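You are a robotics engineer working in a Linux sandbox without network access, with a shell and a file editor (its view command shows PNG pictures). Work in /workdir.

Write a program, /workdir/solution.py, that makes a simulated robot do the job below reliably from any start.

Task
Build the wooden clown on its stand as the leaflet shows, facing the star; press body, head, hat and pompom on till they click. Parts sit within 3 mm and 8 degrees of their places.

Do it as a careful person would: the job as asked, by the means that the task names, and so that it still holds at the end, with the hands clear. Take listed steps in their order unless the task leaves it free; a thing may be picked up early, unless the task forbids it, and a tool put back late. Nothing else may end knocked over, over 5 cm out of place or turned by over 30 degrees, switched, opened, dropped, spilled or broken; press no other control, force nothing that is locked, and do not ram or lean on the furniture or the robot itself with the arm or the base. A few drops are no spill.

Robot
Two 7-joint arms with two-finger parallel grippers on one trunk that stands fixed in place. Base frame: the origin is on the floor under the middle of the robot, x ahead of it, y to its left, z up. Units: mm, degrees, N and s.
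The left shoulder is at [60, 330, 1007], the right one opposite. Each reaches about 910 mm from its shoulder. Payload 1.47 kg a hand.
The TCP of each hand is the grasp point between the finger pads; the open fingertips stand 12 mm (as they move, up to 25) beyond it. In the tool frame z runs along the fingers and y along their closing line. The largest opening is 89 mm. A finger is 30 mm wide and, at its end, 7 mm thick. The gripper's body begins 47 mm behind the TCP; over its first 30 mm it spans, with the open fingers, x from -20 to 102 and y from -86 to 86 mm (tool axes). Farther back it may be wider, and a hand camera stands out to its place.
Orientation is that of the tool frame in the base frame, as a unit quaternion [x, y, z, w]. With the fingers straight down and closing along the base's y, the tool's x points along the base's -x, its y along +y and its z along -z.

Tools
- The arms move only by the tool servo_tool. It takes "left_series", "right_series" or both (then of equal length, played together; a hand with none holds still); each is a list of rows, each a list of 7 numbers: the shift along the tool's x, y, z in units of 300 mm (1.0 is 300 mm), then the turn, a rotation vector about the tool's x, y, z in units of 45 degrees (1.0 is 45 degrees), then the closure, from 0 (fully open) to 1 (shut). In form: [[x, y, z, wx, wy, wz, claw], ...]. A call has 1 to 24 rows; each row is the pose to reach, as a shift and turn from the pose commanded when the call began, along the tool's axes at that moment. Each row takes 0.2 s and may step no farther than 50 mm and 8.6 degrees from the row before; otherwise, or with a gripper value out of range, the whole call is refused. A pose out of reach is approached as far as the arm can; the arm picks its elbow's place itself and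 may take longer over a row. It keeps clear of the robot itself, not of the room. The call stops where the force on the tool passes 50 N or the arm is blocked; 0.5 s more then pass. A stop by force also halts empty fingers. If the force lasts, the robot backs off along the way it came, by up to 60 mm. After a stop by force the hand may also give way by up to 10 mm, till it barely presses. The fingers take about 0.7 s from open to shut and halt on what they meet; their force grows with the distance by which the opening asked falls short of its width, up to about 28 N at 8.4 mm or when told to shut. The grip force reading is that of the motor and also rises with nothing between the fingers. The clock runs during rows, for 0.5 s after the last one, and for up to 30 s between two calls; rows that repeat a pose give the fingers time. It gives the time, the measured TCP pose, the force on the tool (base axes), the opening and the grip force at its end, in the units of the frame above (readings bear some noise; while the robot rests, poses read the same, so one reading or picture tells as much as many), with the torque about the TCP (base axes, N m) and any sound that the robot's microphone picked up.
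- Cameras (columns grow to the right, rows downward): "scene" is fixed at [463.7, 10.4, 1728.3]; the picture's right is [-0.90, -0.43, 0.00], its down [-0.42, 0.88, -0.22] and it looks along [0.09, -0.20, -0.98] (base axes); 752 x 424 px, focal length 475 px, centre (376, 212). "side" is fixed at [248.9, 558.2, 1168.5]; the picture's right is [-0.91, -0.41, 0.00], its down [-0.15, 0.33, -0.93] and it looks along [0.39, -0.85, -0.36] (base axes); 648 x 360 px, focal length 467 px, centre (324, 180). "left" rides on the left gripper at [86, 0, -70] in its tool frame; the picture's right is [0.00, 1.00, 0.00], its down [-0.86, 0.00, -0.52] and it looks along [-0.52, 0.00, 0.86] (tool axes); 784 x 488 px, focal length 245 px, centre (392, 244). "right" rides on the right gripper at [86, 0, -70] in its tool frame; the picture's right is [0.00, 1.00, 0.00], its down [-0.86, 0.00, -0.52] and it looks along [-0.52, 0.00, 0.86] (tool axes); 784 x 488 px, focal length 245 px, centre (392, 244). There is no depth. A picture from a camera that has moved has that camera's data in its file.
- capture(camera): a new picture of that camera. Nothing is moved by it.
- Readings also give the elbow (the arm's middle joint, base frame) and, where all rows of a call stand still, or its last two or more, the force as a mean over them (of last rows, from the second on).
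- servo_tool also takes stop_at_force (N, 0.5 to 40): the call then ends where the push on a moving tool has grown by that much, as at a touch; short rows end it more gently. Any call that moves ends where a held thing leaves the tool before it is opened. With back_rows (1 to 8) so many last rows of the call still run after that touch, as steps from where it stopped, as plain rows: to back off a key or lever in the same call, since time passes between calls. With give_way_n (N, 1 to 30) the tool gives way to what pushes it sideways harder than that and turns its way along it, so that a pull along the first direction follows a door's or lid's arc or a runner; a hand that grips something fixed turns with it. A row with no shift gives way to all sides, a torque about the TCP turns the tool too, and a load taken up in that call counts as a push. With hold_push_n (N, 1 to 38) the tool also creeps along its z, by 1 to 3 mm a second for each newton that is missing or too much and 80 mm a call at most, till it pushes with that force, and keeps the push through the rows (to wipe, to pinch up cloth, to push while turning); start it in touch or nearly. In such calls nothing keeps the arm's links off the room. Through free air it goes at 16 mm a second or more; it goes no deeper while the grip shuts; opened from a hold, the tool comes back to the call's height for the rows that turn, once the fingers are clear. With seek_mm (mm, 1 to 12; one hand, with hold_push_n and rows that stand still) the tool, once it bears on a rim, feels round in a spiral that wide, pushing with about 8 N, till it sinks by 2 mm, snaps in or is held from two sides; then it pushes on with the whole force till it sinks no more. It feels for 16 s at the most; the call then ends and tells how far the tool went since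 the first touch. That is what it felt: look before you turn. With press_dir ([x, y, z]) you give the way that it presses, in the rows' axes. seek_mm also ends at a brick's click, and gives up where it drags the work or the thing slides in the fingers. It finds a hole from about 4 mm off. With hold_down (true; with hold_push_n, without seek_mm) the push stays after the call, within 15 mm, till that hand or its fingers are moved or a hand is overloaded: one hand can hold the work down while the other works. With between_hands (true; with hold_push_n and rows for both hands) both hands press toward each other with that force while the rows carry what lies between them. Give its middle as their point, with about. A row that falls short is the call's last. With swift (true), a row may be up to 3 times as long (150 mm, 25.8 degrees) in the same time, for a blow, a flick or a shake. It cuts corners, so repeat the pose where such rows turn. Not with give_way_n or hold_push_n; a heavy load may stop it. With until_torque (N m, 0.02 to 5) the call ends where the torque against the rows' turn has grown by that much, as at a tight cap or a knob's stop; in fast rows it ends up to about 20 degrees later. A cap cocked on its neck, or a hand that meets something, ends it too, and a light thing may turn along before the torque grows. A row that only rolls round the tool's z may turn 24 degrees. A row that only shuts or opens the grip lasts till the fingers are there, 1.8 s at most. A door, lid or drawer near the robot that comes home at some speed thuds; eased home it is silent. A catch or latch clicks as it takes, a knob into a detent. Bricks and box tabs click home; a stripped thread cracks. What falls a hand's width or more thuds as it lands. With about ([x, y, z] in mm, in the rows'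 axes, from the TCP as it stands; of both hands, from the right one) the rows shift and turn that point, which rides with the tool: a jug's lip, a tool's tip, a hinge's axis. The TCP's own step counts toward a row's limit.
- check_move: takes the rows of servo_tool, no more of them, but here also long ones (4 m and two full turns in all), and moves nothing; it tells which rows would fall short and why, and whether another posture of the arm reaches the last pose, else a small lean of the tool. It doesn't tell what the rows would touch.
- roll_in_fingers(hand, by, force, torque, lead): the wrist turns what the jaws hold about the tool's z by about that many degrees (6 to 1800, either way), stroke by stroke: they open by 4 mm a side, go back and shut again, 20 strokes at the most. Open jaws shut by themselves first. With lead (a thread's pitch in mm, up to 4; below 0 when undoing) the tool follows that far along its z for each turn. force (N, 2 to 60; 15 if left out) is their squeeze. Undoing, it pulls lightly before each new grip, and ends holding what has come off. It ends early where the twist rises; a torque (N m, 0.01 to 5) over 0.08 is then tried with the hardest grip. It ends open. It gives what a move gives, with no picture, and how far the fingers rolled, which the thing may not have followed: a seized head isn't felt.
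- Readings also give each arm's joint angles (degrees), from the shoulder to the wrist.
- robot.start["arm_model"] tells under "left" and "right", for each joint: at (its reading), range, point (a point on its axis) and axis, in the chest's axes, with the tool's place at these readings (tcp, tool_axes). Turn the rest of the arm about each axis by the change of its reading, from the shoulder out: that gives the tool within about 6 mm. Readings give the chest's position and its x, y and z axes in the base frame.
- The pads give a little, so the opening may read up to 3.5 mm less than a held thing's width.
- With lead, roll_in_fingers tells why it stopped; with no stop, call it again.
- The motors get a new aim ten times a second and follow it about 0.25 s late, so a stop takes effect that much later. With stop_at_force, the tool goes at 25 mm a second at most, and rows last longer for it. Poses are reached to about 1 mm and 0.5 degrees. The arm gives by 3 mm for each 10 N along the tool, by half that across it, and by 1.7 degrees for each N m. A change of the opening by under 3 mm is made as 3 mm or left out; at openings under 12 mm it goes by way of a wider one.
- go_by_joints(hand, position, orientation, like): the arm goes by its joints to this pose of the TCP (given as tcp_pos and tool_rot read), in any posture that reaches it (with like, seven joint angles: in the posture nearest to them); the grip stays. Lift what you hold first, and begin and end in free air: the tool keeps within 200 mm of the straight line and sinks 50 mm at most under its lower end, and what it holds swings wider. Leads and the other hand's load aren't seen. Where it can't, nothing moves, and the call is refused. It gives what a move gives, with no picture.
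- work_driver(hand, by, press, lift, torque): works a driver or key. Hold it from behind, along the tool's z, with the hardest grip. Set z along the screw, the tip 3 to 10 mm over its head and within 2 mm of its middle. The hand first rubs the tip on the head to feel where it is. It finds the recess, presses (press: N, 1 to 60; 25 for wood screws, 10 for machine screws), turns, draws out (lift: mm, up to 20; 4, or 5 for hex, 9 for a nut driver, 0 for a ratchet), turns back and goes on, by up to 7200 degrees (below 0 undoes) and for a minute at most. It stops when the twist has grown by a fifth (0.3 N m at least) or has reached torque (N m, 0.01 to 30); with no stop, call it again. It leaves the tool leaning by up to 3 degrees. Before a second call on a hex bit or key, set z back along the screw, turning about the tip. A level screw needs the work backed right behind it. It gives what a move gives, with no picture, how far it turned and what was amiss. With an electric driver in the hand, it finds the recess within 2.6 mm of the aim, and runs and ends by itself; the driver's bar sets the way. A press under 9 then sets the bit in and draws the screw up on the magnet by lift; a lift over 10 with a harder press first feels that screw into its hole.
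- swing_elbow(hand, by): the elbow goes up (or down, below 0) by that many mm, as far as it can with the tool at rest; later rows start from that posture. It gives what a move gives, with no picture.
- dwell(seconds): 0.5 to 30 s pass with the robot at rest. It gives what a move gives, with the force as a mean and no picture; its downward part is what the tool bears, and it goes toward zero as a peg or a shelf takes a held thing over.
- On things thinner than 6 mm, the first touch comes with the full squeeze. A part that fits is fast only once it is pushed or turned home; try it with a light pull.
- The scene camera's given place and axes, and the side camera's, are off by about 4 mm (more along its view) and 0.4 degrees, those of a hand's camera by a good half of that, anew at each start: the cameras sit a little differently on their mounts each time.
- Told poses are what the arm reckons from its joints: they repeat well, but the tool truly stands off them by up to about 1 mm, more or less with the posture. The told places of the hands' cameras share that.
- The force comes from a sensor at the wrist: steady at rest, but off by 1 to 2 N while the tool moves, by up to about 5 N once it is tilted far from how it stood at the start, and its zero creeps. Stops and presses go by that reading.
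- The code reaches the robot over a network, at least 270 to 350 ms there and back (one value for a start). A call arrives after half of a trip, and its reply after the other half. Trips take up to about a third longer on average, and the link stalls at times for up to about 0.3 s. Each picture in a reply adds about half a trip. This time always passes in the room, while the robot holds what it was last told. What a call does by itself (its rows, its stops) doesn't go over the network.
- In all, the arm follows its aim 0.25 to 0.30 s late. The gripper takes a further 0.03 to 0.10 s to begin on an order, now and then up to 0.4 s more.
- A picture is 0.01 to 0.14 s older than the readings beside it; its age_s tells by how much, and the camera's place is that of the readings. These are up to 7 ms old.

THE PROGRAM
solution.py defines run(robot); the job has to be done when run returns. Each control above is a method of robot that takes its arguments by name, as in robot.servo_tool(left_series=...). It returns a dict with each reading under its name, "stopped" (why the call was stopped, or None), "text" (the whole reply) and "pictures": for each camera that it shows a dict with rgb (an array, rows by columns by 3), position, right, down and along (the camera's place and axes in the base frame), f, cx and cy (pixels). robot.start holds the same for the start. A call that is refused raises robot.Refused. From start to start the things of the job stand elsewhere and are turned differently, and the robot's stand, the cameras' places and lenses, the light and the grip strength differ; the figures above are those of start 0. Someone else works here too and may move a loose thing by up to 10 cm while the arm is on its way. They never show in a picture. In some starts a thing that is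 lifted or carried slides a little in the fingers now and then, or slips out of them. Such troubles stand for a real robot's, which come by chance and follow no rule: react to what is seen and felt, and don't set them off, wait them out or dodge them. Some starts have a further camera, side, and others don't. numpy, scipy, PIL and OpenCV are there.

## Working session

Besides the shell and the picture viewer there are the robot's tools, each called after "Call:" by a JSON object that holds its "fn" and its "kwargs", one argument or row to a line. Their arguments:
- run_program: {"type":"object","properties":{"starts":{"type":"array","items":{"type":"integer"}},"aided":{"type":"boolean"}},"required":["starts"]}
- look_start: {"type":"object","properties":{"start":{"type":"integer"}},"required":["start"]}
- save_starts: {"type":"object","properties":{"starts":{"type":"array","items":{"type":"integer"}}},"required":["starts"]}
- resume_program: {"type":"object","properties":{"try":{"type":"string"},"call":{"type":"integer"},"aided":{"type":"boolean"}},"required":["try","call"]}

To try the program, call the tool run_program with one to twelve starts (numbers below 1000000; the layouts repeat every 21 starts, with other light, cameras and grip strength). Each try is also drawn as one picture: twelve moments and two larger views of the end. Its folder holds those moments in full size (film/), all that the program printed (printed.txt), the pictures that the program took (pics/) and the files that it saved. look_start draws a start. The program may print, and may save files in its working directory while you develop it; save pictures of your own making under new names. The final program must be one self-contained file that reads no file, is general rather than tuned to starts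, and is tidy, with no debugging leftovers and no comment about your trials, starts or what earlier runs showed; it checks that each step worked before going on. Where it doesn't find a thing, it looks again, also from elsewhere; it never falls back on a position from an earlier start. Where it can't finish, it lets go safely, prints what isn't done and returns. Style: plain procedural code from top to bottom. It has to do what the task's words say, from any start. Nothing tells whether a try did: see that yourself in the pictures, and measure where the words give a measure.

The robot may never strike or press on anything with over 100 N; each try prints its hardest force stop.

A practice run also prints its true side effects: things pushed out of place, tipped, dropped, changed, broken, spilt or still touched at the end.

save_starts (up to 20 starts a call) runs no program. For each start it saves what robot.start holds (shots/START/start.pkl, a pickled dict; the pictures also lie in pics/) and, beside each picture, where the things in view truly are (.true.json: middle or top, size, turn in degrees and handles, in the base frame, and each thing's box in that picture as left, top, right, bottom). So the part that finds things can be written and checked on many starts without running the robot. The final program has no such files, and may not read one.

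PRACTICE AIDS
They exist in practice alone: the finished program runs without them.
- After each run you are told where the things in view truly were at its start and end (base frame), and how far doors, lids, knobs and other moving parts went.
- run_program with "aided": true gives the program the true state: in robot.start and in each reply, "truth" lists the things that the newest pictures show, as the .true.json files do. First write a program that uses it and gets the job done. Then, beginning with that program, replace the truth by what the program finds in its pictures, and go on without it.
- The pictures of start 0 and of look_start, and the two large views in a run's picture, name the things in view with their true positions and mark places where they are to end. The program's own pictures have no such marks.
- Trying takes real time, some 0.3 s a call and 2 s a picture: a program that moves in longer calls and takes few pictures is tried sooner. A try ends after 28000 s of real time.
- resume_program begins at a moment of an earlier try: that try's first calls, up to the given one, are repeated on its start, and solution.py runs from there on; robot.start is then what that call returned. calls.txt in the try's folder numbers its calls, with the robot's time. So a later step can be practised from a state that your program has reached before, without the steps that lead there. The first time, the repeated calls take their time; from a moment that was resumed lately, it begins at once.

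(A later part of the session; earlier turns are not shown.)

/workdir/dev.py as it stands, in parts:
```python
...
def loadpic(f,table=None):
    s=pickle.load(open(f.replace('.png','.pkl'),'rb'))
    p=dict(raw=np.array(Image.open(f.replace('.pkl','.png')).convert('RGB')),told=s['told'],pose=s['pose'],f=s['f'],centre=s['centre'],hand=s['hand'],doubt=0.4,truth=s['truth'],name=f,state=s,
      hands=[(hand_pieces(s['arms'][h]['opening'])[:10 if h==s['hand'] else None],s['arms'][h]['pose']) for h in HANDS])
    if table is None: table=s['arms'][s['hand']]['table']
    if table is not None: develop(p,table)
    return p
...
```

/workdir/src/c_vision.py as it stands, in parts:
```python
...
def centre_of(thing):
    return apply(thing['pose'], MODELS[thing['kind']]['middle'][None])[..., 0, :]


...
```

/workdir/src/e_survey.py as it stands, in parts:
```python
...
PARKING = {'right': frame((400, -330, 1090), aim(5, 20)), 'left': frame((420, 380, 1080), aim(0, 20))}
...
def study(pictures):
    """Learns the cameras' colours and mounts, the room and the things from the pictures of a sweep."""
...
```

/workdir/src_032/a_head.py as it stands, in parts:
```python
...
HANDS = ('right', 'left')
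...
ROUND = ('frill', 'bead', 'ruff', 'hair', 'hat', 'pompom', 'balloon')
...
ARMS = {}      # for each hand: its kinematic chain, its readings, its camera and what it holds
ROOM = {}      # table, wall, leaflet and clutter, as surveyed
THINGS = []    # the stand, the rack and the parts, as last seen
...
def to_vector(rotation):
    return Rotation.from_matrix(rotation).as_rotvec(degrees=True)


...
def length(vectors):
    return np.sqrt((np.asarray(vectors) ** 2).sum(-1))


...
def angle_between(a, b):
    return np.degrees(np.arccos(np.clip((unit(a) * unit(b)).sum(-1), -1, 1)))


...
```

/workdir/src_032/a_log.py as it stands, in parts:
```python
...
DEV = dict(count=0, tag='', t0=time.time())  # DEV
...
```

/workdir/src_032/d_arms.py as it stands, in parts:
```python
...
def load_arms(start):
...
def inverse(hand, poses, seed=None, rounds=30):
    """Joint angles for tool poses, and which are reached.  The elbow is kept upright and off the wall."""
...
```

```bash
cd /workdir && grep -n "COLOUR_LINES\|np.eye(8)\|, 8)" src/*.py | cut -c1-200; sed -n 200,232p src/c_vision.py
```

```text
src/a_head.py:36:CLICKING = dict(body=(52.8, 8), head=(39.9, 5.8), hat=(25.9, 5), pompom=(16, 0))   # top face and width of the peg on it
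src/b_shapes.py:8:CORES = dict(frill=[(12.9, 0), (12.9, 8)], ruff=[(26.5, 0), (26.5, 8)], hair=[(22, 0), (22, 8)],
src/b_shapes.py:9:             pompom=[(4.8, 0), (8.5, 5.3), (8.4, 8), (6.7, 13), (2.5, 15.8)])
src/b_shapes2.py:16:        frill=[lathe((WHITE, BLUE), [(4, 0), (13.2, 1.3), (13.2, 6.7), (4, 8)], rough=1.0),
src/b_shapes2.py:17:               hole(3.2, (0, 0, 8), 4.0), hole(3.2, (0, 0, 0), 4.0)],
src/b_shapes2.py:25:        arm=[ball((YELLOW,), 7.8, (0, 0, 8)),
src/b_shapes2.py:26:             lathe((YELLOW,), [(5.3, 5), (6.4, 12), (7.2, 20), (5.9, 30.1)], (0, 0, 8), 'x'),
src/b_shapes2.py:27:             lathe((WHITE,), [(6.7, 30.1), (6.7, 32.8)], (0, 0, 8), 'x', rough=0.45),
src/b_shapes2.py:28:             ball((WHITE,), 5.4, (39, 0, 8), 1.3, axis='x'), ball((WHITE,), 2.1, (37.1, 0, 14.5)),
src/b_shapes2.py:30:        ruff=[lathe((WHITE, BLUE), [(4, 0), (26.5, 1.2), (26.5, 6.8), (4, 8)], rough=1.0),
src/b_shapes2.py:31:              hole(4.3, (0, 0, 8), 4.0), hole(4.3, (0, 0, 0), 4.0)],
src/b_shapes2.py:37:              hole(3.4, (0, 0, 8), 5.0), hole(3.4, (0, 0, 0), 5.0)],
src/c_vision.py:7:FINGER_EDGES = np.array([[(-12, 44.45, 11), (12, 44.45, 11)], [(-14.2, 44.5, -20), (-14.2, 44.5, 8)],
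src/c_vision.py:10:COLOUR_LINES = {       # ends of a line in (log red/green, log blue/green) relative to the table, and its width
src/c_vision.py:23:    likely = np.zeros((len(light), len(COLOUR_LINES)))
src/c_vision.py:24:    for colour, (start, end, width) in COLOUR_LINES.items():
src/c_vision.py:202:                colours=np.eye(len(COLOUR_LINES))[[DARK] * len(points)], pose=tool,
src/d_arms.py:209:        corners = np.concatenate([corners, apply(arm['grip'], model['hull'][thin_out(model['hull'], 8)])])
src/d_arms.py:240:    obstacles, steps = all_obstacles(), np.arange(8, 73, 8)
src/d_arms.py:250:    worth[np.minimum.accumulate(gaps, 1) < min(gap - 1, 8)] = -np.inf
src/f_plan.py:11:    arm=[((3, 0, 8), 15.0, 1, 0, 1.5), ((18, 0, 8), 14.2, 1, 0, 0), ((28, 0, 8), 13.6, 1, 0, 0),
src/f_plan.py:12:         ((19.1, 0, 8), 53.8, 0, None, 1.5)],
src/g_hands.py:5:PLACED_LEEWAY = (np.eye(3), (1, 1, 1.5), (2, 2, 8))
src/g_hands.py:313:        steps = steps[order[np.arange(count) % 10]] + RNG.normal(0, scale, (count, 4)) * (3, 3, 3, 8)
src/g_hands.py:335:        refine(pictures, rival, around, (4, 3, 2, 2), hand, (np.eye(3), (1, 1, 2), (4, 4, 8)))
src/g_hands.py:474:    feel_to(hand, shifted(arm['pose'], LIFT * UP), 8, 8)
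src/g_hands.py:538:    if feel_to(hand, shifted(arm['pose'], LIFT * way), 12, 8) > LIFT - 15:
    normals = unit(project(picture, apply(tool, points + ways))[0] - pixels)[:, ::-1] * [1, -1]
    return dict(points=points, normals=normals, pixels=pixels, weights=np.full(len(points), 0.5),
                colours=np.eye(len(COLOUR_LINES))[[DARK] * len(points)], pose=tool,
                fuzzy=np.zeros(len(points), bool), coarse=np.ones(len(points)))


def edge_slopes(picture, line):
    """An outline's points in the base frame, and how far each moves outward in the picture per mm."""
    points = apply(line['pose'], line['points'])
    flat = (line['pixels'] - picture['centre']) / picture['f']
    local = np.c_[line['normals'], -(line['normals'] * flat).sum(1)]
    scale = picture['f'] / project(picture, points)[1] / line['coarse']
    return points, local @ picture['pose'][:3, :3].T * scale[:, None]


def fit(pictures, things, leeways, around=(), reaches=(6, 4, 3, 2, 2), anchor=None, calibrate=False):
    """Moves the things' poses until their outlines lie on the edges in the pictures.

    A leeway is (axes, shifts, turns): how far a thing may well be from where it is thought to be,
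    along and about those axes.  Each picture may have been taken a little off its told place; the
    poses come out as the anchor hand reckons them.  When calibrating, the cameras' mounts are
    fitted too.  Each thing gets 'shown', how many points of its outline are in view, and
    'support', the share of them that was found.
    """
    first = [thing['pose'].copy() for thing in things]
    slip_at, mount_at = 6 * len(things), 6 * len(things) + 3 * len(pictures)
    size = mount_at + 12
    prior = np.zeros((size, size))
    for t, (axes, shifts, turns) in enumerate(leeways):
        prior[6 * t:, 6 * t:][:3, :3] = axes / np.square(shifts) @ axes.T
        prior[6 * t:, 6 * t:][3:6, 3:6] = axes / np.square(turns) @ axes.T
    shared = np.array([[a['hand'] == b['hand'] != anchor for a in pictures] for b in pictures]) * ARM_DOUBT ** 2
    shared = shared + np.eye(len(pictures)) * PLACE_DOUBT ** 2
```

```bash
cd /workdir && sed -i 's/np.eye(len(COLOUR_LINES))\[\[DARK\]/np.eye(TRIM + 1)[[DARK]/' src/c_vision.py && cat > smoke.py <<'EOF'
"""offline: study() on the survey pictures of some runs, and a first plan"""
from dev import *
for run in sys.argv[1:]:
    run=os.path.basename(run); n=int(run.split('start')[-1])%21
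    load_arms(pickle.load(open(f'/workdir/shots/{n%20}/start.pkl','rb')))
    ps=[loadpic(f) for f in sorted(glob.glob(f'/workdir/runs/{run}/p0*.png'))[:12]]
    ROOM.update(top=740.0, front=490.0, wall=-480.0, leaflet=([0],[845.0]), clutter=np.zeros((0, 3))); THINGS.clear()
    for p in ps: p['pose']=p['told']
    for h in HANDS: ARMS[h]['parked']=inverse(h,PARKING[h])[0][0]
    DEV['out']=open('/tmp/smoke_%s.log'%run,'w'); study(ps)
    old=pickle.load(open(sorted(glob.glob(f'/workdir/runs/{run}/p*.pkl'))[12],'rb'))['things']
    worst=[]
    for t in THINGS:
        if t['pose'] is None: worst.append(t['kind']+' LOST'); continue
        o=min([o for o in old if o['kind']==t['kind'] and o['pose'] is not None],key=lambda o:length(centre_of(o)-centre_of(t)),default=None)
        if o is None: worst.append(t['kind']+' new'); continue
        d=length(centre_of(o)-centre_of(t)); a=length(to_vector(o['pose'][:3,:3]@t['pose'][:3,:3].T)) if t['kind'] not in ROUND else angle_between(o['pose'][:3,2],t['pose'][:3,2])
        if d>1.5 or a>15 or t['score']<o['score']-0.1: worst.append('%s d%.1f a%.0f %.2f/%.2f'%(t['kind'],d,a,t['score'],o['score']))
    print(run,len(ROOM['clutter']),' | '.join(worst),flush=True)
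EOF
(./py smoke.py runs/030_start12* > /tmp/r1.txt 2>&1 &  ./py smoke.py runs/029_start11* > /tmp/r2.txt 2>&1; wait); cat /tmp/r1.txt /tmp/r2.txt
```

```text
030_start121 4182 
030_start122 4475 
030_start123 4147 
030_start124 4278 
030_start125 4415 head d1.9 a171 1.62/1.35
030_start126 6196 
030_start127 6038 head d2.6 a171 1.35/1.56
030_start128 5712 hat LOST
030_start129 5405 
029_start110 4401 
029_start111 4459 
029_start112 5427 
029_start113 4311 
029_start114 4522 
029_start115 4466 
029_start116 4546 frill d216.6 a0 0.98/1.05
029_start117 6127 
029_start118 4435 
029_start119 4524 head d1.9 a176 1.30/1.50
```

```bash
cd /workdir && grep -E "candidate (hat|ruff)|room" /tmp/smoke_030_start128.log | cut -c1-260; grep -E "candidate (hat|ruff)|\] room" runs/030_start128/log.txt | head -8 | cut -c1-260; echo; grep -E "candidate frill|room" /tmp/smoke_029_start116.log | cut -c1-260; grep -E "candidate frill|\] room" runs/029_start116/log.txt | head -14 | cut -c1-260
```

```text
[0|188]   candidate ruff [ 578.27 -306.37  743.96] tilt 0 score 1.72 support 0.90
[0|188]   candidate ruff [ 578.33 -306.21  743.94] tilt 0 score 1.70 support 0.92
[0|188]   candidate ruff [ 578.35 -306.    743.94] tilt 0 score 1.69 support 0.92
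[0|188]   candidate ruff [ 578.02 -306.4   743.96] tilt 0 score 1.71 support 0.91
[0|190]   candidate hat [816.84  59.37 749.78] tilt 0 score 0.57 support 0.23
[0|190]   candidate hat [758.75 152.6  749.81] tilt 0 score 0.41 support 0.11
[0|190]   candidate hat [757.4  185.08 749.79] tilt 0 score 0.37 support 0.08
[0|190]   candidate hat [719.77 -27.93 749.83] tilt 0 score 0.44 support 0.15
[0|207]   candidate hat [563.8  282.04 749.8 ] tilt 0 score 0.50 support 0.21
[0|207]   candidate hat [ 548.4  -387.87  749.82] tilt 0 score 0.80 support 0.50
[0|207]   candidate hat [742.02 283.67 749.81] tilt 0 score 0.40 support 0.10
[0|207]   candidate hat [758.52 150.78 749.82] tilt 0 score 0.44 support 0.12
[0|207]   candidate hat [756.29 252.03 749.79] tilt 0 score 0.37 support 0.10
[0|207]   candidate hat [757.73 186.63 749.78] tilt 0 score 0.37 support 0.08
[0|207]   candidate hat [757.67 185.88 749.79] tilt 0 score 0.38 support 0.08
[0|207]   candidate hat [756.94 187.82 749.78] tilt 0 score 0.37 support 0.09
[0|207]   candidate hat [756.32 251.89 749.78] tilt 0 score 0.36 support 0.10
[0|207]   candidate hat [757.86 251.6  749.76] tilt 0 score 0.38 support 0.09
[0|207]   candidate hat [757.19 187.7  749.78] tilt 0 score 0.36 support 0.08
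[0|207]   candidate hat [736.12 266.33 749.81] tilt 0 score 0.37 support 0.09
[0|207]   candidate hat [743.77 216.44 749.81] tilt 0 score 0.27 support 0.10
[0|207]   candidate hat [739.99 149.23 749.83] tilt 0 score 0.29 support 0.10
[0|207]   candidate hat [741.   148.77 749.82] tilt 0 score 0.30 support 0.10
[0|207]   candidate hat [742.95 195.11 749.82] tilt 0 score 0.27 support 0.09
[0|208] room 490.0 -540.0 856.0 clutter 5712 found 16 rack 1.94 stand 1.50 balloon 1.85 body 1.68 head 1.55 ruff 1.72 hair 1.95 shoe 1.75 shoe 1.75 arm 1.69 arm 1.64 bead 1.26 bead 1.22 frill 1.35 frill 1.40 pompom 1.74 hat 0.00
[98|15]   candidate ruff [ 578.1 -306.1  743.9] tilt 0 score 1.66 support 0.91
[98|15]   candidate ruff [ 578.  -306.4  744. ] tilt 0 score 1.65 support 0.91
[98|15]   candidate ruff [ 578.1 -306.2  743.9] tilt 0 score 1.68 support 0.92
[98|15]   candidate ruff [ 578.1 -306.4  744. ] tilt 0 score 1.65 support 0.91
[98|18]   candidate hat [816.3  60.1 749.8] tilt 0 score 0.54 support 0.23
[98|18]   candidate hat [756.3 252.1 749.8] tilt 0 score 0.37 support 0.10
[98|18]   candidate hat [757.8 186.8 749.8] tilt 0 score 0.38 support 0.08
[98|18]   candidate hat [719.6 -28.  749.8] tilt 0 score 0.43 support 0.14

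[0|193]   candidate frill [ 664.44 -150.62  743.99] tilt 0 score 1.08 support 0.75
[0|193]   candidate frill [ 664.41 -150.49  744.  ] tilt 0 score 1.10 support 0.76
[0|193]   candidate frill [534.79  23.08 743.96] tilt 0 score 0.99 support 0.70
[0|193]   candidate frill [534.87  23.02 743.96] tilt 0 score 0.98 support 0.67
[0|194]   candidate frill [ 664.39 -150.48  744.  ] tilt 0 score 1.08 support 0.75
[0|194]   candidate frill [ 664.47 -150.7   743.99] tilt 0 score 1.02 support 0.73
[0|194]   candidate frill [534.94  23.21 743.96] tilt 0 score 0.91 support 0.67
[0|194]   candidate frill [ 769.12 -235.22  744.03] tilt 0 score 0.57 support 0.40
[0|196]   candidate frill [ 664.48 -150.68  743.99] tilt 0 score 1.05 support 0.75
[0|196]   candidate frill [ 664.37 -150.39  744.  ] tilt 0 score 1.08 support 0.75
[0|196]   candidate frill [534.92  23.19 743.96] tilt 0 score 0.97 support 0.69
[0|196]   candidate frill [534.79  23.13 743.96] tilt 0 score 0.98 support 0.69
[0|196]   candidate frill [534.91  23.2  743.96] tilt 0 score 0.98 support 0.68
[0|196]   candidate frill [534.82  23.01 743.96] tilt 0 score 0.93 support 0.68
[0|196]   candidate frill [565.71 273.86 744.02] tilt 0 score 0.41 support 0.31
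[0|197]   candidate frill [534.96  23.21 743.96] tilt 0 score 0.90 support 0.68
[0|197]   candidate frill [534.94  23.19 743.96] tilt 0 score 0.94 support 0.68
[0|197]   candidate frill [534.8   23.12 743.96] tilt 0 score 0.98 support 0.68
[0|197]   candidate frill [534.89  23.02 743.96] tilt 0 score 0.97 support 0.67
[0|197]   candidate frill [571.28 266.07 743.97] tilt 0 score 0.40 support 0.24
[0|197]   candidate frill [568.88 268.09 744.09] tilt 0 score 0.41 support 0.30
[0|199] room 490.0 -490.0 838.0 clutter 4546 found 17 rack 1.88 stand 1.49 balloon 1.91 body 1.69 head 1.45 ruff 1.54 hair 1.93 hat 1.21 shoe 1.77 shoe 1.76 arm 1.61 arm 1.56 bead 1.31 bead 1.18 pompom 1.77 frill 1.08 frill 0.98
[96|34]   candidate frill [ 664.2 -150.5  744. ] tilt 0 score 1.03 support 0.74
[96|34]   candidate frill [ 664.4 -150.6  744. ] tilt 0 score 1.03 support 0.74
[96|34]   candidate frill [534.9  23.2 744. ] tilt 0 score 0.94 support 0.69
[96|34]   candidate frill [ 769.3 -234.9  744. ] tilt 0 score 0.57 support 0.40
[96|35]   candidate frill [ 664.3 -150.6  744. ] tilt 0 score 1.08 support 0.75
[96|35]   candidate frill [ 664.4 -150.6  744. ] tilt 0 score 1.04 support 0.75
[96|35]   candidate frill [535.   23.2 744. ] tilt 0 score 0.91 support 0.68
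[96|35]   candidate frill [534.9  23.2 744. ] tilt 0 score 0.96 support 0.68
[96|38]   candidate frill [ 664.5 -150.7  744. ] tilt 0 score 1.04 support 0.76
[96|38]   candidate frill [ 664.5 -150.7  744. ] tilt 0 score 1.02 support 0.75
[96|38]   candidate frill [ 664.3 -150.6  744. ] tilt 0 score 1.05 support 0.74
[96|38]   candidate frill [ 664.3 -150.8  744. ] tilt 0 score 1.03 support 0.76
[96|38]   candidate frill [534.9  23.2 744. ] tilt 0 score 0.93 support 0.69
[96|38]   candidate frill [534.9  23.2 744. ] tilt 0 score 0.91 support 0.67
```

```bash
cd /workdir && ls && wc -l src/*.py && cat build.py && cat stress_tail.py
```

```text
ba_dev.py
bal.py
bench.py
build.py
calfit.py
carry.py
crop.py
crops.py
dev.py
drops.py
e.py
e1.py
e2.py
e3.py
e4.py
e5.py
ed.py
feet.py
gaps.py
geo.py
grips.py
groups.py
hard.py
kin.py
lean.py
lg
lib0.py
lib1.py
mkexp.py
mkroom.py
mont.py
pics
pom.py
pom2.py
pom3.py
py
raw.py
rooms
runs
seats.py
shapefit.py
shapes.tpl
shapevals.pkl
shots
show_truth.py
slips.py
smoke.py
solution.py
src
src_014
src_015
src_016
src_017
src_018
src_019
src_020
src_024
src_025_before
src_029
src_030
src_032
start0
stress_tail.py
t1.py
t_carry.py
t_clown.py
t_edge.py
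t_meet.py
t_meet2.py
t_refind.py
t_rest.py
t_route.py
t_sw.py
tp.py
unused.py
v.py
when.py
x1.py
x2.py
x_collect.py
x_survey.py
   113 src/a_head.py
    28 src/a_log.py
    64 src/b_shapes.py
    44 src/b_shapes2.py
    92 src/b_shapes3.py
   298 src/c_vision.py
   285 src/c_vision2.py
   470 src/d_arms.py
   199 src/e_survey.py
   470 src/f_plan.py
   788 src/g_hands.py
   180 src/h_job.py
  3031 total
import sys,glob
final='final' in sys.argv
extra=[a for a in sys.argv[1:] if a.endswith('.py')]
parts=[]
for m in sorted(glob.glob('/workdir/src/*.py'))+extra:
    L=open(m).read().split('\n')
    if final: L=[l for l in L if not l.rstrip().endswith('# DEV')]
    t='\n'.join(L).strip('\n')
    if t: parts.append(t)
open('/workdir/solution.py','w').write('\n\n\n'.join(parts)+'\n')
compile(open('/workdir/solution.py').read(),'solution.py','exec')
print(sum(p.count('\n')+3 for p in parts),'lines')


_pick = pick
STRESS = np.random.default_rng(int(time.time()))
def pick(part, move):
    _pick(part, move)
    hand, kind = move['hand'], part['kind']
    arm = ARMS[hand]
    if part.get('dropped') or STRESS.random() > DROP_ODDS.get(kind, 0): return
    part['dropped'] = True
    count = 600
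    axes = aim(STRESS.uniform(-90, 90, count), STRESS.uniform(0, 85, count), STRESS.uniform(0, 360, count))
    spots = STRESS.uniform((590, -330, 0), (770, 40, 0), (count, 3))
    tools = set_on_table(kind, axes @ arm['grip'][:3, :3], spots, STRESS.uniform(35, 70, count)) @ invert(arm['grip'])
    costs, postures = rate(hand, tools, np.full(count, arm['width'] + 14), obstacles_besides(part), 10)
    tilt = angle_between((tools @ arm['grip'])[:, :3, 2], part['pose'][:3, 2])
    costs = np.where(costs < 3, -np.minimum(tilt, 90) / 20 + 2 * STRESS.random(count), np.inf)
    park(OTHER[hand])
    for i in np.argsort(costs)[:min(6, np.isfinite(costs).sum())]:
        try:
            go_to(hand, tools[i], postures[i])
        except NoWay:
            continue
        log('STRESS drop', kind, centre_of(part), 'tilt %.0f' % angle_between(part['pose'][:3, 2], UP))
        DEV['setbacks'] = DEV.get('setbacks', 0) - 1
        arm['load'] = None
        set_opening(hand, arm['width'] + 14)
        arm['load'] = part
        set_opening(hand, 0)
ACTIONS['pick'] = pick
DROP_ODDS = dict(shoe=0.0, frill=0.15, bead=0.0, body=0.7, arm=0.0, ruff=0.0, head=1, hair=0.7, hat=1, pompom=1, balloon=1)
```

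```bash
cd /workdir && cat src/h_job.py
```

```text
# ---------------------------------------------------------------- the job

ACTIONS = {'pick': pick, 'pass': pass_over, 'set down': set_down, 'mount': mount, 'shove': shove}


def free_seats(kind):
    taken = [thing['seat'][0, 3] for thing in placed_things() if thing['kind'] == kind]
    return [seat for seat in seats_of(kind) if seat[0, 3] not in taken]


def unfinished(kind):
    """The parts of a kind that are still to be worked on, the most pressing first."""
    parts = [thing for thing in THINGS if thing['kind'] == kind
             and ('seat' not in thing or thing['fault'] and thing.get('corrections', 0) + thing.get('searches', 0) < 5)]
    return sorted(parts, key=lambda part: (not holder_of(part), 'seat' not in part, part.get('setbacks', 0) // 3,
                                           not part.get('fallen'), not part.get('lost')))


def needs_a_look(part):
    doubtful = part['kind'] in MARKED or part.get('fallen') or part['score'] < SURE[part['kind']]
    return doubtful and not part.get('looked') and not holder_of(part)


def carry_out(part, moves):
    for move in moves:
        DEV['tag'] = part['kind'] + ' ' + move['action']; log('==', DEV['tag'], move['hand'], 'tilt %.0f' % angle_between((move.get('place', np.eye(4)) @ move.get('grip', move.get('tool')))[:3, 2], -UP), 'width', move.get('width'))  # DEV
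        ACTIONS[move['action']](part, move)
    for arm in ARMS.values():
        arm['barred'] = []


def set_aside(part):
    """Takes a part of a later step out of the way, if it lies where the growing clown would hem it in."""
    empty_hands()
    stand = the('stand')
    if stand.get('lost') or part.get('lost') or length((centre_of(part) - centre_of(stand))[:2]) > 150:
        return
    moves = plan_aside(part)
    if moves and needs_a_look(part):
        inspect(part)
        return set_aside(part)
    carry_out(part, moves)


def move_balloon(part):
    """Plants the balloon in another hole of its rack, if that lets a hand get at a part; tells whether it does."""
    balloon, step = the('balloon'), STEPS['balloon']
    former, costs = balloon['pose'], {}
    if (balloon is part or balloon.get('lost') or 'seat' in balloon or balloon.get('moves', 0) > 2 or former[2, 2] < 0.9
            or length(centre_of(balloon) - centre_of(part)) > 220 or the('rack').get('lost')):
        return False
    for along in RACK_HOLES:
        balloon['pose'] = the('rack')['pose'] @ frame((along, 0, 2.4))
        if length(balloon['pose'][:3, 3] - former[:3, 3]) > 30:
            costs[along] = pick_cost(part) + pick_cost(balloon)
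    balloon['pose'] = former
    if not np.isfinite(min(costs.values())):
        return False
    log('move balloon', costs)  # DEV
    STEPS['balloon'] = dict(seats=((min(costs, key=costs.get), 0, 2.4, 0),), entry=13.6, carrier='rack')
    try:
        work(['balloon'])
    finally:
        STEPS['balloon'] = step
        balloon.pop('seat', None)
        balloon.update(moves=balloon.get('moves', 0) + 1, corrections=0, misses=0, tries=0)
        part['misses'] = 0
    return True


def check_clown():
    """Looks the clown over for parts that have been turned or knocked off since they were placed."""
    DEV['tag'] = 'check'  # DEV
    middle = 97 if 'seat' in the('body') else 40
    for kinds, height, slopes in ((('pompom',), 180, (65, 65)),
                                  (('shoe', 'arm', 'head', 'balloon'), middle, (70, 70, 45))):
        parts = [part for part in placed_things() if part['kind'] in kinds]
        pictures = views_of(the('stand')['pose'][:3, 3] + height * UP, slopes, parts) if parts else []
        for part in parts if pictures else []:
            part['corrections'] = 1
            judge_seat(part, pictures)


def advance(part):
    """Does the next thing that a part needs."""
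    for thing in THINGS:
        if thing.get('lost') and (thing['pose'] is not None or thing is part or thing['kind'] == 'stand'):
            return find_again(thing)
    if ROOM.pop('jostled', False):
        return check_clown()
    if 'seat' in part:
        return put_right(part)
    empty_hands(but=part)
    if needs_a_look(part):
        return inspect(part)
    hand = holder_of(part)
    failures = part.get('setbacks', 0) - ARMS[hand]['since'] if hand else 0
    seats = [place_of(part['kind'], seat) for seat in free_seats(part['kind'])]
    moves = plan_moves(part, seats, failures > 2) if (failures < 6 if hand else part.get('misses', 0) < 4) else []
    if not moves and hand:
        return put_away(hand)
    if not moves and not part.get('looked'):
        return inspect(part)
    if not moves:
        moves = plan_shove(part, obstacles_besides(part))
        if not (moves and moves[0]['frees'] and part.get('shoves', 0) < 2) and move_balloon(part):
            return
    if not moves:
        raise Setback('no hand gets at the %s' % part['kind'])
    carry_out(part, moves)


def attempt(action, *arguments):
    """Does something and tells whether it worked.  What went wrong is printed."""
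    try:
        action(*arguments)
    except (Setback, LINK['robot'].Refused, LookupError, ValueError) as setback:
        log('SETBACK', setback)  # DEV
        DEV['setbacks'] = DEV.get('setbacks', 0) + 1  # DEV
        if not isinstance(setback, Setback): import traceback; log('EXCEPTION', traceback.format_exc())  # DEV
        print(setback)
        return False
    return True


def insist(action, *arguments):
    """Attempts something till it works, three times at most; tells whether it did."""
    return any(attempt(action, *arguments) for _ in range(3))


def work(kinds):
    """Works on the earliest part of some steps that needs it; tells whether they all come to sit as they should."""
    while True:
        due = [part for kind in kinds for part in unfinished(kind)]
        if not due:
            return True
        if DEV.get('setbacks', 0) > 26 or LINK['time'] > 6000: return False  # DEV
        due[0]['tries'] = due[0].get('tries', 0) + 1
        if due[0]['tries'] > 40 or any(thing.get('lost') and thing.get('searches', 0) > 2 for thing in THINGS):
            return False
        if not attempt(advance, due[0]):
            due[0]['setbacks'] = due[0].get('setbacks', 0) + 1


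def review(kinds):
    """Checks the clown and mends it, till nothing more has to be mended; tells whether the work can go on."""
    for _ in range(3):
        insist(check_clown)
        corrections = sum(part.get('corrections', 0) for part in THINGS)
        if not work(kinds):
            return False
        if corrections == sum(part.get('corrections', 0) for part in THINGS):
            break
    return True


def build():
    """Follows the leaflet step by step, with a review before the body covers the shoes and another at the end."""
    kinds = list(STEPS)
    for done, kind in enumerate(kinds, 1):
        for part in [thing for thing in THINGS if thing['kind'] in kinds[done:-1]]:
            attempt(set_aside, part)
        if not work(kinds[:done]) or kind in ('bead', 'balloon') and not review(kinds[:done]):
            return


def run(robot):
    LINK['robot'] = robot
    build_models()
    build_colour_table()
    load_arms(robot.start)
    if insist(survey, robot.start):
        attempt(build)
    for hand in HANDS:
        insist(put_away, hand)
        insist(park, hand)
    left = [thing for thing in THINGS if thing['kind'] in STEPS and ('seat' not in thing or thing['fault'])]
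    for part in left:
        print('not done: the %s %s' % (part['kind'], part['fault'] if 'seat' in part else 'is not mounted'))
    print('the clown is built' if THINGS and not left else 'the clown is not finished')
```

```bash
cd /workdir && cat src/a_head.py src/a_log.py src/e_survey.py
```

```text
"""Builds the wooden clown on its stand.

The hand cameras survey the table and calibrate themselves, and a model of every part is fitted
to the pictures.  Each part is then picked up, passed to the other hand or set down again where
the first grip does not suit its place, lined up over its peg while the free hand watches,
lowered by feel, pressed home if it clicks, and checked.

Units are mm, degrees and N.  A pose is a 4 x 4 matrix in the base frame.
"""
import cv2
import numpy as np
from scipy import ndimage
from scipy.sparse.csgraph import dijkstra
from scipy.spatial import ConvexHull, KDTree
from scipy.spatial.transform import Rotation

HANDS = ('right', 'left')
OTHER = {'right': 'left', 'left': 'right'}
FULL_OPENING = 88.9
UP = np.array([0.0, 0.0, 1.0])
RNG = np.random.default_rng(0)

# The leaflet: each part's seats on the stand (x, y, z, turn), how far its peg goes in, and what carries it.
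STEPS = dict(
    shoe=dict(seats=((-15, 0, 14.5, 0), (15, 0, 14.5, 0)), entry=59.5, carrier='stand'),
    frill=dict(seats=((-15, 0, 26.8, 0), (15, 0, 26.8, 0)), entry=47.2, carrier='stand'),
    bead=dict(seats=((-15, 0, 35, 0), (15, 0, 35, 0)), entry=39, carrier='stand'),
    body=dict(seats=((0, 0, 59.6, 0),), entry=14.4, carrier='stand'),
    arm=dict(seats=((-19, 0, 98.2, 180), (19, 0, 98.2, 0)), entry=10.4, carrier='body'),
    ruff=dict(seats=((0, 0, 113, 0),), entry=22.5, carrier='body'),
    head=dict(seats=((0, 0, 122.4, 0),), entry=13.2, carrier='body'),
    hair=dict(seats=((0, 0, 162.4, 0),), entry=20, carrier='head'),
    hat=dict(seats=((0, 0, 170.6, 0),), entry=11.8, carrier='head'),
    pompom=dict(seats=((0, 0, 196.6, 0),), entry=7, carrier='hat'),
    balloon=dict(seats=((42, 28, 2.4, 0),), entry=11.6, carrier='stand'))
CLICKING = dict(body=(52.8, 8), head=(39.9, 5.8), hat=(25.9, 5), pompom=(16, 0))   # top face and width of the peg on it
LOOSE = ('shoe', 'frill', 'bead', 'ruff', 'hair', 'balloon')
ROUND = ('frill', 'bead', 'ruff', 'hair', 'hat', 'pompom', 'balloon')
TWO_SIDED = ('frill', 'bead', 'ruff', 'hair')

LINK = {}      # the robot, and how many clicks it has heard
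ARMS = {}      # for each hand: its kinematic chain, its readings, its camera and what it holds
ROOM = {}      # table, wall, leaflet and clutter, as surveyed
THINGS = []    # the stand, the rack and the parts, as last seen


# ---------------------------------------------------------------- poses

def frame(position=(0, 0, 0), rotation=np.eye(3)):
    """A pose, or an array of poses, from positions and rotation matrices."""
    position, rotation = np.asarray(position, float), np.asarray(rotation, float)
    pose = np.zeros(np.broadcast_shapes(position.shape[:-1], rotation.shape[:-2]) + (4, 4))
    pose[..., :3, :3], pose[..., :3, 3], pose[..., 3, 3] = rotation, position, 1
    return pose


def turn(axes, *angles):
    """Rotation matrices for successive turns about the moving axes, as in turn('ZY', 90, 45)."""
    angles = np.stack(np.broadcast_arrays(*angles), -1)
    matrices = Rotation.from_euler(axes, angles.reshape(-1, len(axes)), degrees=True).as_matrix()
    return matrices.reshape(angles.shape[:-1] + (3, 3))


def from_vector(vector):
    return Rotation.from_rotvec(vector, degrees=True).as_matrix()


def to_vector(rotation):
    return Rotation.from_matrix(rotation).as_rotvec(degrees=True)


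def invert(pose):
    back = np.swapaxes(pose[..., :3, :3], -1, -2)
    return frame(-(back @ pose[..., :3, 3:])[..., 0], back)


def apply(pose, points):
    """Points (n x 3) carried by a pose, or by each of several poses."""
    return points @ np.swapaxes(pose[..., :3, :3], -1, -2) + pose[..., None, :3, 3]


def shifted(pose, shift):
    return frame(pose[..., :3, 3] + shift, pose[..., :3, :3])


def backed(tools, distance):
    return shifted(tools, -distance * tools[..., :3, 2])


def length(vectors):
    return np.sqrt((np.asarray(vectors) ** 2).sum(-1))


def unit(vectors):
    return vectors / (length(vectors)[..., None] + 1e-12)


def angle_between(a, b):
    return np.degrees(np.arccos(np.clip((unit(a) * unit(b)).sum(-1), -1, 1)))


def swing_between(a, b):
    """The least turn that takes one direction to another."""
    return from_vector(unit(np.cross(a, b)) * angle_between(a, b)[..., None])


def heading(vector):
    return np.degrees(np.arctan2(vector[..., 1], vector[..., 0]))


def aim(azimuth, tilt, roll=0.0):
    """Tool axes with the fingers tilted from straight down towards an azimuth; camera uppermost at no roll."""
    return turn('ZY', azimuth, -np.asarray(tilt)) @ np.diag([1.0, -1.0, -1.0]) @ turn('Z', roll)
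import json, time, pickle  # DEV
from PIL import Image  # DEV
np.set_printoptions(precision=1, suppress=True, linewidth=220)  # DEV
DEV = dict(count=0, tag='', t0=time.time())  # DEV
def log(*words): print('[%.0f|%.0f]' % (LINK.get('time', 0), time.process_time()), *words, flush=True, file=DEV.get('out') or DEV.setdefault('out', open('log.txt', 'w')))  # DEV
def remarks(reply): return ' | '.join(l for l in reply['text'].split('\n') if not l.startswith(('left_', 'right_', 'chest', 'time', 'truth')))[:400]  # DEV
def keep(picture, shot):  # DEV
    DEV['count'] += 1  # DEV
    picture['name'] = name = 'p%03d' % DEV['count']  # DEV
    DEV['truth'] = shot.get('truth')  # DEV
    Image.fromarray(picture['raw']).save(name + '.png', compress_level=1)  # DEV
    state = dict(hand=picture['hand'], told=picture['told'], pose=picture['pose'], f=picture['f'], centre=picture['centre'], truth=shot.get('truth'), tag=DEV['tag'], time=LINK['time'],  # DEV
                 arms={h: {k: ARMS[h].get(k) for k in ('pose', 'opening', 'joints', 'mount', 'table', 'grip')} for h in HANDS},  # DEV
                 things=[{k: v for k, v in t.items() if k in ('kind', 'pose', 'seat', 'lost', 'fallen', 'inspected', 'clicked', 'score', 'fault', 'misses')} for t in THINGS], room={k: v for k, v in ROOM.items() if k != 'clutter'}, loads={h: next((i for i, t in enumerate(THINGS) if t is ARMS[h]['load']), None) for h in HANDS})  # DEV
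    pickle.dump(state, open(name + '.pkl', 'wb'))  # DEV
    log('picture', name, picture['hand'], DEV['tag'])  # DEV
KIND = {'doll stand': 'stand', 'clown shoe': 'shoe', 'ankle frill': 'frill', 'striped leg bead': 'bead', 'clown body': 'body', 'clown arm': 'arm', 'neck ruff': 'ruff', 'clown head': 'head', 'yarn hair ring': 'hair', 'clown hat': 'hat', 'pompom': 'pompom', 'wooden balloon': 'balloon'}  # DEV
def true_of(thing):  # DEV
    here = apply(thing['pose'], MODELS[thing['kind']]['box'][None])[0]  # DEV
    return min([t for t in DEV.get('truth') or [] if KIND.get(t['name']) == thing['kind']], key=lambda t: length(here - t['centre']), default=None), here  # DEV
def truth_error(thing):  # DEV
    t, here = true_of(thing)  # DEV
    if t is None: return ''  # DEV
    return '<err %s tilt %.0f/%.0f yaw %.0f>' % (here - t['centre'], angle_between(thing['pose'][:3, 2], UP), t['tilt'], 0 if thing['kind'] in ROUND else (heading(thing['pose'][:3, 0]) - t['yaw'] + 180) % 360 - 180)  # DEV
def true_seat(thing):  # DEV
    t, s = true_of(thing)[0], true_of(the('stand'))[0]  # DEV
    if t is None or s is None: return ''  # DEV
    return '%s size %s tilt %s yaw %.0f' % ((np.array(t['centre']) - np.r_[s['centre'][:2], 740]) @ turn('Z', s['yaw']), t['size'], t['tilt'], (t['yaw'] - s['yaw'] + 180) % 360 - 180)  # DEV
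# ---------------------------------------------------------------- survey

SURVEY_VIEWS = {       # TCP, azimuth, tilt and roll: varied enough to calibrate the cameras
    'right': [((560, -340, 905), 0, 25, 0), ((620, -300, 905), 0, 8, -75), ((710, -330, 905), -5, 40, 0),
              ((620, -190, 905), 5, 68, 0), ((700, -120, 905), 18, 35, 0), ((580, -170, 905), 0, 8, 75)],
    'left': [((560, 190, 905), -5, 25, 0), ((620, 150, 905), -10, 8, -75), ((710, 160, 905), -10, 40, 0),
             ((610, 40, 905), -15, 68, 0), ((700, -10, 905), -25, 35, 0), ((570, 20, 905), -20, 8, 75)]}
PARKING = {'right': frame((400, -330, 1090), aim(5, 20)), 'left': frame((420, 380, 1080), aim(0, 20))}


def park(hand):
    """Takes an empty hand out of the way, after the other one if that hems it in; a load stays over the table."""
    arm, other = ARMS[hand], ARMS[OTHER[hand]]
    if arm['load'] is None and np.abs(arm['joints'] - arm['parked']).max() > 15:
        try:
            travel(hand, arm['parked'])
        except NoWay:
            aside = frame((560, other['pivots'][0][1], 950), other['pose'][:3, :3])
            aside = inverse(OTHER[hand], aside, other['joints'])[0][0]
            travel(OTHER[hand], other['parked'] if other['load'] is None else aside)
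            travel(hand, arm['parked'])


def measure_room(pictures):
    """Finds the table's front edge, the wall at its right and the foot of the leaflets."""
    xs, ys = np.arange(400, 920, 2.0), np.arange(-800, 300, 2.0)
    spots = np.stack(np.broadcast_arrays(xs[:, None], ys, ROOM['top']), -1)
    votes, views = 0, 1e-9
    for picture in pictures:
        index, seen = index_at(picture, spots)
        weight = seen / project(picture, spots)[1] ** 2
        votes, views = votes + weight * MODELS['colours'][index, TABLE], views + weight
    table = cv2.morphologyEx((votes / views > 0.5).astype(np.uint8), cv2.MORPH_OPEN, np.ones((7, 7)))
    count, labels, sizes, _ = cv2.connectedComponentsWithStats(table)
    table = labels == 1 + sizes[1:, cv2.CC_STAT_AREA].argmax() if count > 1 else table
    wide = np.flatnonzero(table.sum(0) > 50)
    if len(wide) < 120:
        return
    ends = ndimage.grey_closing(xs[::-1][table[::-1].argmax(0)][wide], 41)
    ends = np.maximum(ndimage.grey_erosion(ends, 15), np.median(ends) - 45)
    ROOM.update(wall=ys[wide[0]] - 2, front=np.median(xs[table[:, wide].argmax(0)]) - 8, leaflet=(ys[wide], ends))


def measure_clutter(pictures):
    """Fills with points the space over the table that no picture shows to be empty or taken by a known thing."""
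    cells = np.moveaxis(np.mgrid[ROOM['front'] + 15:850:4, ROOM['wall'] + 15:400:4, 4:120:4], 0, -1) + ROOM['top'] * UP
    empty, views = 0, 0
    for picture in pictures:
        known = ~uncovered(picture, bodies_in(picture, THINGS)[2:])
        plain = (MODELS['colours'][picture['index'], TABLE] > 0.5) | (cv2.dilate(np.uint8(known), np.ones((4, 4))) > 0)
        free, seen = index_at(dict(picture, index=plain), cells)
        seen &= free | over_table(picture, cells)
        empty, views = empty + (free & seen), views + seen
    full = empty < 0.15 * views + 0.5 * (views < 6)
    full[..., 0] = ndimage.binary_opening(full[..., 0] & (views[..., 0] > 1), np.ones((2, 2)))
    for level in range(1, full.shape[2]):
        below = full[..., level - 1]
        full[..., level] &= below | ndimage.binary_dilation(below) & (views[..., level] > 2)
    ROOM['clutter'] = cells[full & ~ndimage.binary_erosion(full, border_value=1)]


def blind_costs(eyes, target, things):
    """For each place of an eye, a cost for how much of some things near a spot, and of their marks, is hidden."""
    costs = np.zeros(len(eyes))
    near = [thing for thing in known_things() if length(centre_of(thing) - target) < 150]
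    hands = [(hand_pieces(ARMS[hand]['opening']), ARMS[hand]['pose']) for hand in HANDS if ARMS[hand]['load']]
    for thing in things:
        model = MODELS[thing['kind']]
        bodies = hands + [(MODELS[other['kind']]['core'], other['pose']) for other in near if other is not thing]
        points = apply(thing['pose'], model['points'])
        for point in points[np.argsort(length(points - target))[:240:40]]:
            hidden = first_hits(point, unit(eyes - point), bodies)[0] < length(eyes - point)
            costs += hidden * (1 if thing is things[0] else 1 / len(things))
        if 'marks' in model and thing is things[0]:
            shown, bodies = 0, bodies + [(model['core'], thing['pose'])]
            facings = model['facings'] @ thing['pose'][:3, :3].T
            for point, facing in zip(apply(thing['pose'], model['marks'][:10]), facings):
                ways = unit(eyes - point)
                shown += np.maximum(0, ways @ facing) * (first_hits(point, ways, bodies)[0] > length(eyes - point))
            costs += 4 * np.maximum(0, 1 - shown / 2)
    return costs


def best_looks(hand, looks, target, ideal, things, apart, coming):
    """The best ten of some looks at a spot for which the arm is free, and its postures.

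    A look is the azimuth and slope of the line of sight, the camera's roll, its range, and where it shows the spot.
    """
    azimuths, slopes, rolls, ranges, right, down = looks.T
    sights = unit(np.c_[right, down, np.ones(len(looks))])
    axes = aim(azimuths, slopes, rolls)
    ways, eyes = axes[:, :, 2], target - axes[:, :, 2] * ranges[:, None]
    poses = frame(eyes, axes @ swing_between(sights, UP)) @ invert(CAMERA_MOUNT)
    heights = room_gap(apply(poses, hand_points(FULL_OPENING)[::25])).min(1)
    joints, reached = inverse(hand, poses)
    costs = (angle_between(ways, ideal) / 25 + ranges / 40 + np.maximum(0, 55 - heights) / 30 + 2 * strain(joints)
             + np.abs(joints - ARMS[hand]['joints']).max(1) / 120 + blind_costs(eyes, target, things))
    for picture in apart:
        costs += np.maximum(0, 65 - angle_between(ways, target - picture['pose'][:3, 3])) / 12
    order, obstacles, free = np.argsort(costs), all_obstacles(), []
    order = order[(reached & (heights > 18) & (poses[:, 0, 3] > 340))[order]]
    while len(order) and len(free) < 10:
        batch, order = order[:30], order[30:]
        for posture in [None, *coming]:
            batch = batch[free_gaps(hand, joints[batch], obstacles, posture) > 18] if len(batch) else batch
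        free += list(batch)
    DEV['vantages'] = [(costs[i], ranges[i], slopes[i], azimuths[i]) for i in free[:3]] + DEV['vantages'] if len(looks) < 1000 else [(costs[i], ranges[i], slopes[i], azimuths[i]) for i in free]  # DEV
    return looks[free[:10]], joints[free[:10]]


def vantages(hand, target, ideal, *wishes, count=1200):
    """Free postures from which a hand's camera looks at a spot about along an ideal direction, the best first."""
    spread = RNG.choice([1, 3], count)
    ways = unit(ideal) + RNG.normal(0, 0.22, (count, 3)) * spread[:, None]
    low, high = (-360, 0, -360, 105, -0.35, -0.45), (360, 110, 360, 300, 0.35, 0.05)
    looks = np.c_[heading(ways), angle_between(ways, -UP), RNG.uniform(-180, 180, count),
                  RNG.uniform(105, 150 + 50 * spread), RNG.uniform(low[4:], high[4:], (count, 2))]
    looks, rough = best_looks(hand, looks, target, ideal, *wishes)
    if not len(looks):
        return []
    nearby = np.resize(looks, (400, 6)) + RNG.normal((0, 0, 0, -25, 0, 0), (8, 8, 15, 30, 0.12, 0.12), (400, 6))
    return [*best_looks(hand, np.r_[looks, np.clip(nearby, low, high)], target, ideal, *wishes)[1][:3], *rough]


def watch(hand, target, ideal, things, apart, coming=()):
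    """Takes a picture that shows a spot and some things well, and not as other pictures do.

    The place stays free when the other arm takes some coming postures.
    """
    postures = vantages(hand, target, ideal, things, apart, coming)
    for i, posture in enumerate(postures):
        try:
            travel(hand, posture, 40 + 5 * i)
        except NoWay:
            continue
        log('watch', hand, 'no. %d cost %.1f range %.0f slope %.0f azimuth %.0f' % (i, *DEV['vantages'][i]))  # DEV
        return snapshot(hand)
    raise NoWay('the %s hand finds no place to look from' % hand)


def sweep(jitter=0.0):
    """Pictures of the whole table from high up."""
    pictures = []
    for hand in HANDS:
        park(OTHER[hand])
        for position, azimuth, tilt, roll in SURVEY_VIEWS[hand]:
            for rise in (0, 50, 100):
                spot = np.maximum(position + RNG.uniform(-jitter, jitter, 3), (0, ROOM['wall'] + 175, 0))
                pose = frame(spot + rise * UP, aim(azimuth, tilt, roll))
                joints, reached = inverse(hand, pose)
                if reached[0] and free_gaps(hand, joints, all_obstacles())[0] > 10:
                    travel(hand, joints[0])
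                    pictures.append(snapshot(hand))
                    break
        park(hand)
    return pictures


def take_stock(pictures):
    """Looks for everything; what is not found for certain counts as lost."""
    for thorough in (False, True):
        for kind in SEARCH_ORDER:
            if sum(thing['kind'] == kind for thing in THINGS) < SEARCH_ORDER.count(kind):
                thing = look_for(pictures, kind, THINGS, seeds=16 if thorough else 4)
                if thing and thing['score'] > SURE[kind] - 0.2 * thorough:
                    THINGS.append(thing)


def survey(start):
    """Looks the table over with both hands: calibrates their cameras, measures the room and finds the things."""
    ROOM.update(top=740.0, front=490.0, wall=-480.0, leaflet=([0], [845.0]),
                clutter=np.mgrid[490:850:25, -600:400:25, 860:861].reshape(3, -1).T)
    THINGS.clear()
    scene = picture_from(start['pictures']['scene'])
    develop(scene, table_colour([scene]))
    measure_room([scene])
    for hand in HANDS:
        ARMS[hand]['parked'] = inverse(hand, PARKING[hand])[0][0]
    park(HANDS[1])
    study(sweep())


def study(pictures):
    """Learns the cameras' colours and mounts, the room and the things from the pictures of a sweep."""
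    for hand in HANDS:
        ARMS[hand]['table'] = table_colour([picture for picture in pictures if picture['hand'] == hand])
    for picture in pictures:
        develop(picture, ARMS[picture['hand']]['table'])
    fit(pictures, [], [], reaches=(16, 10, 6, 3, 2), calibrate=True)
    measure_room(pictures)
    take_stock(pictures)
    marks = [thing for thing in THINGS if thing['kind'] in ('stand', 'bead', 'hat', 'shoe', 'body')]
    fit(pictures, marks, [leeway_at_rest(thing) for thing in marks], [thing for thing in THINGS if all(
        thing is not mark for mark in marks)], (3, 2, 2), calibrate=True)
    measure_clutter(pictures)
    for kind in SEARCH_ORDER:
        if sum(thing['kind'] == kind for thing in THINGS) < SEARCH_ORDER.count(kind):
            THINGS.append(dict(kind=kind, pose=None, lost=True, score=0))
    log('room', ROOM['front'], ROOM['wall'], ROOM['leaflet'][1].min(), 'clutter', len(ROOM['clutter']), 'found', len(known_things()), ' '.join('%s %.2f' % (t['kind'], t['score']) for t in THINGS))  # DEV
```

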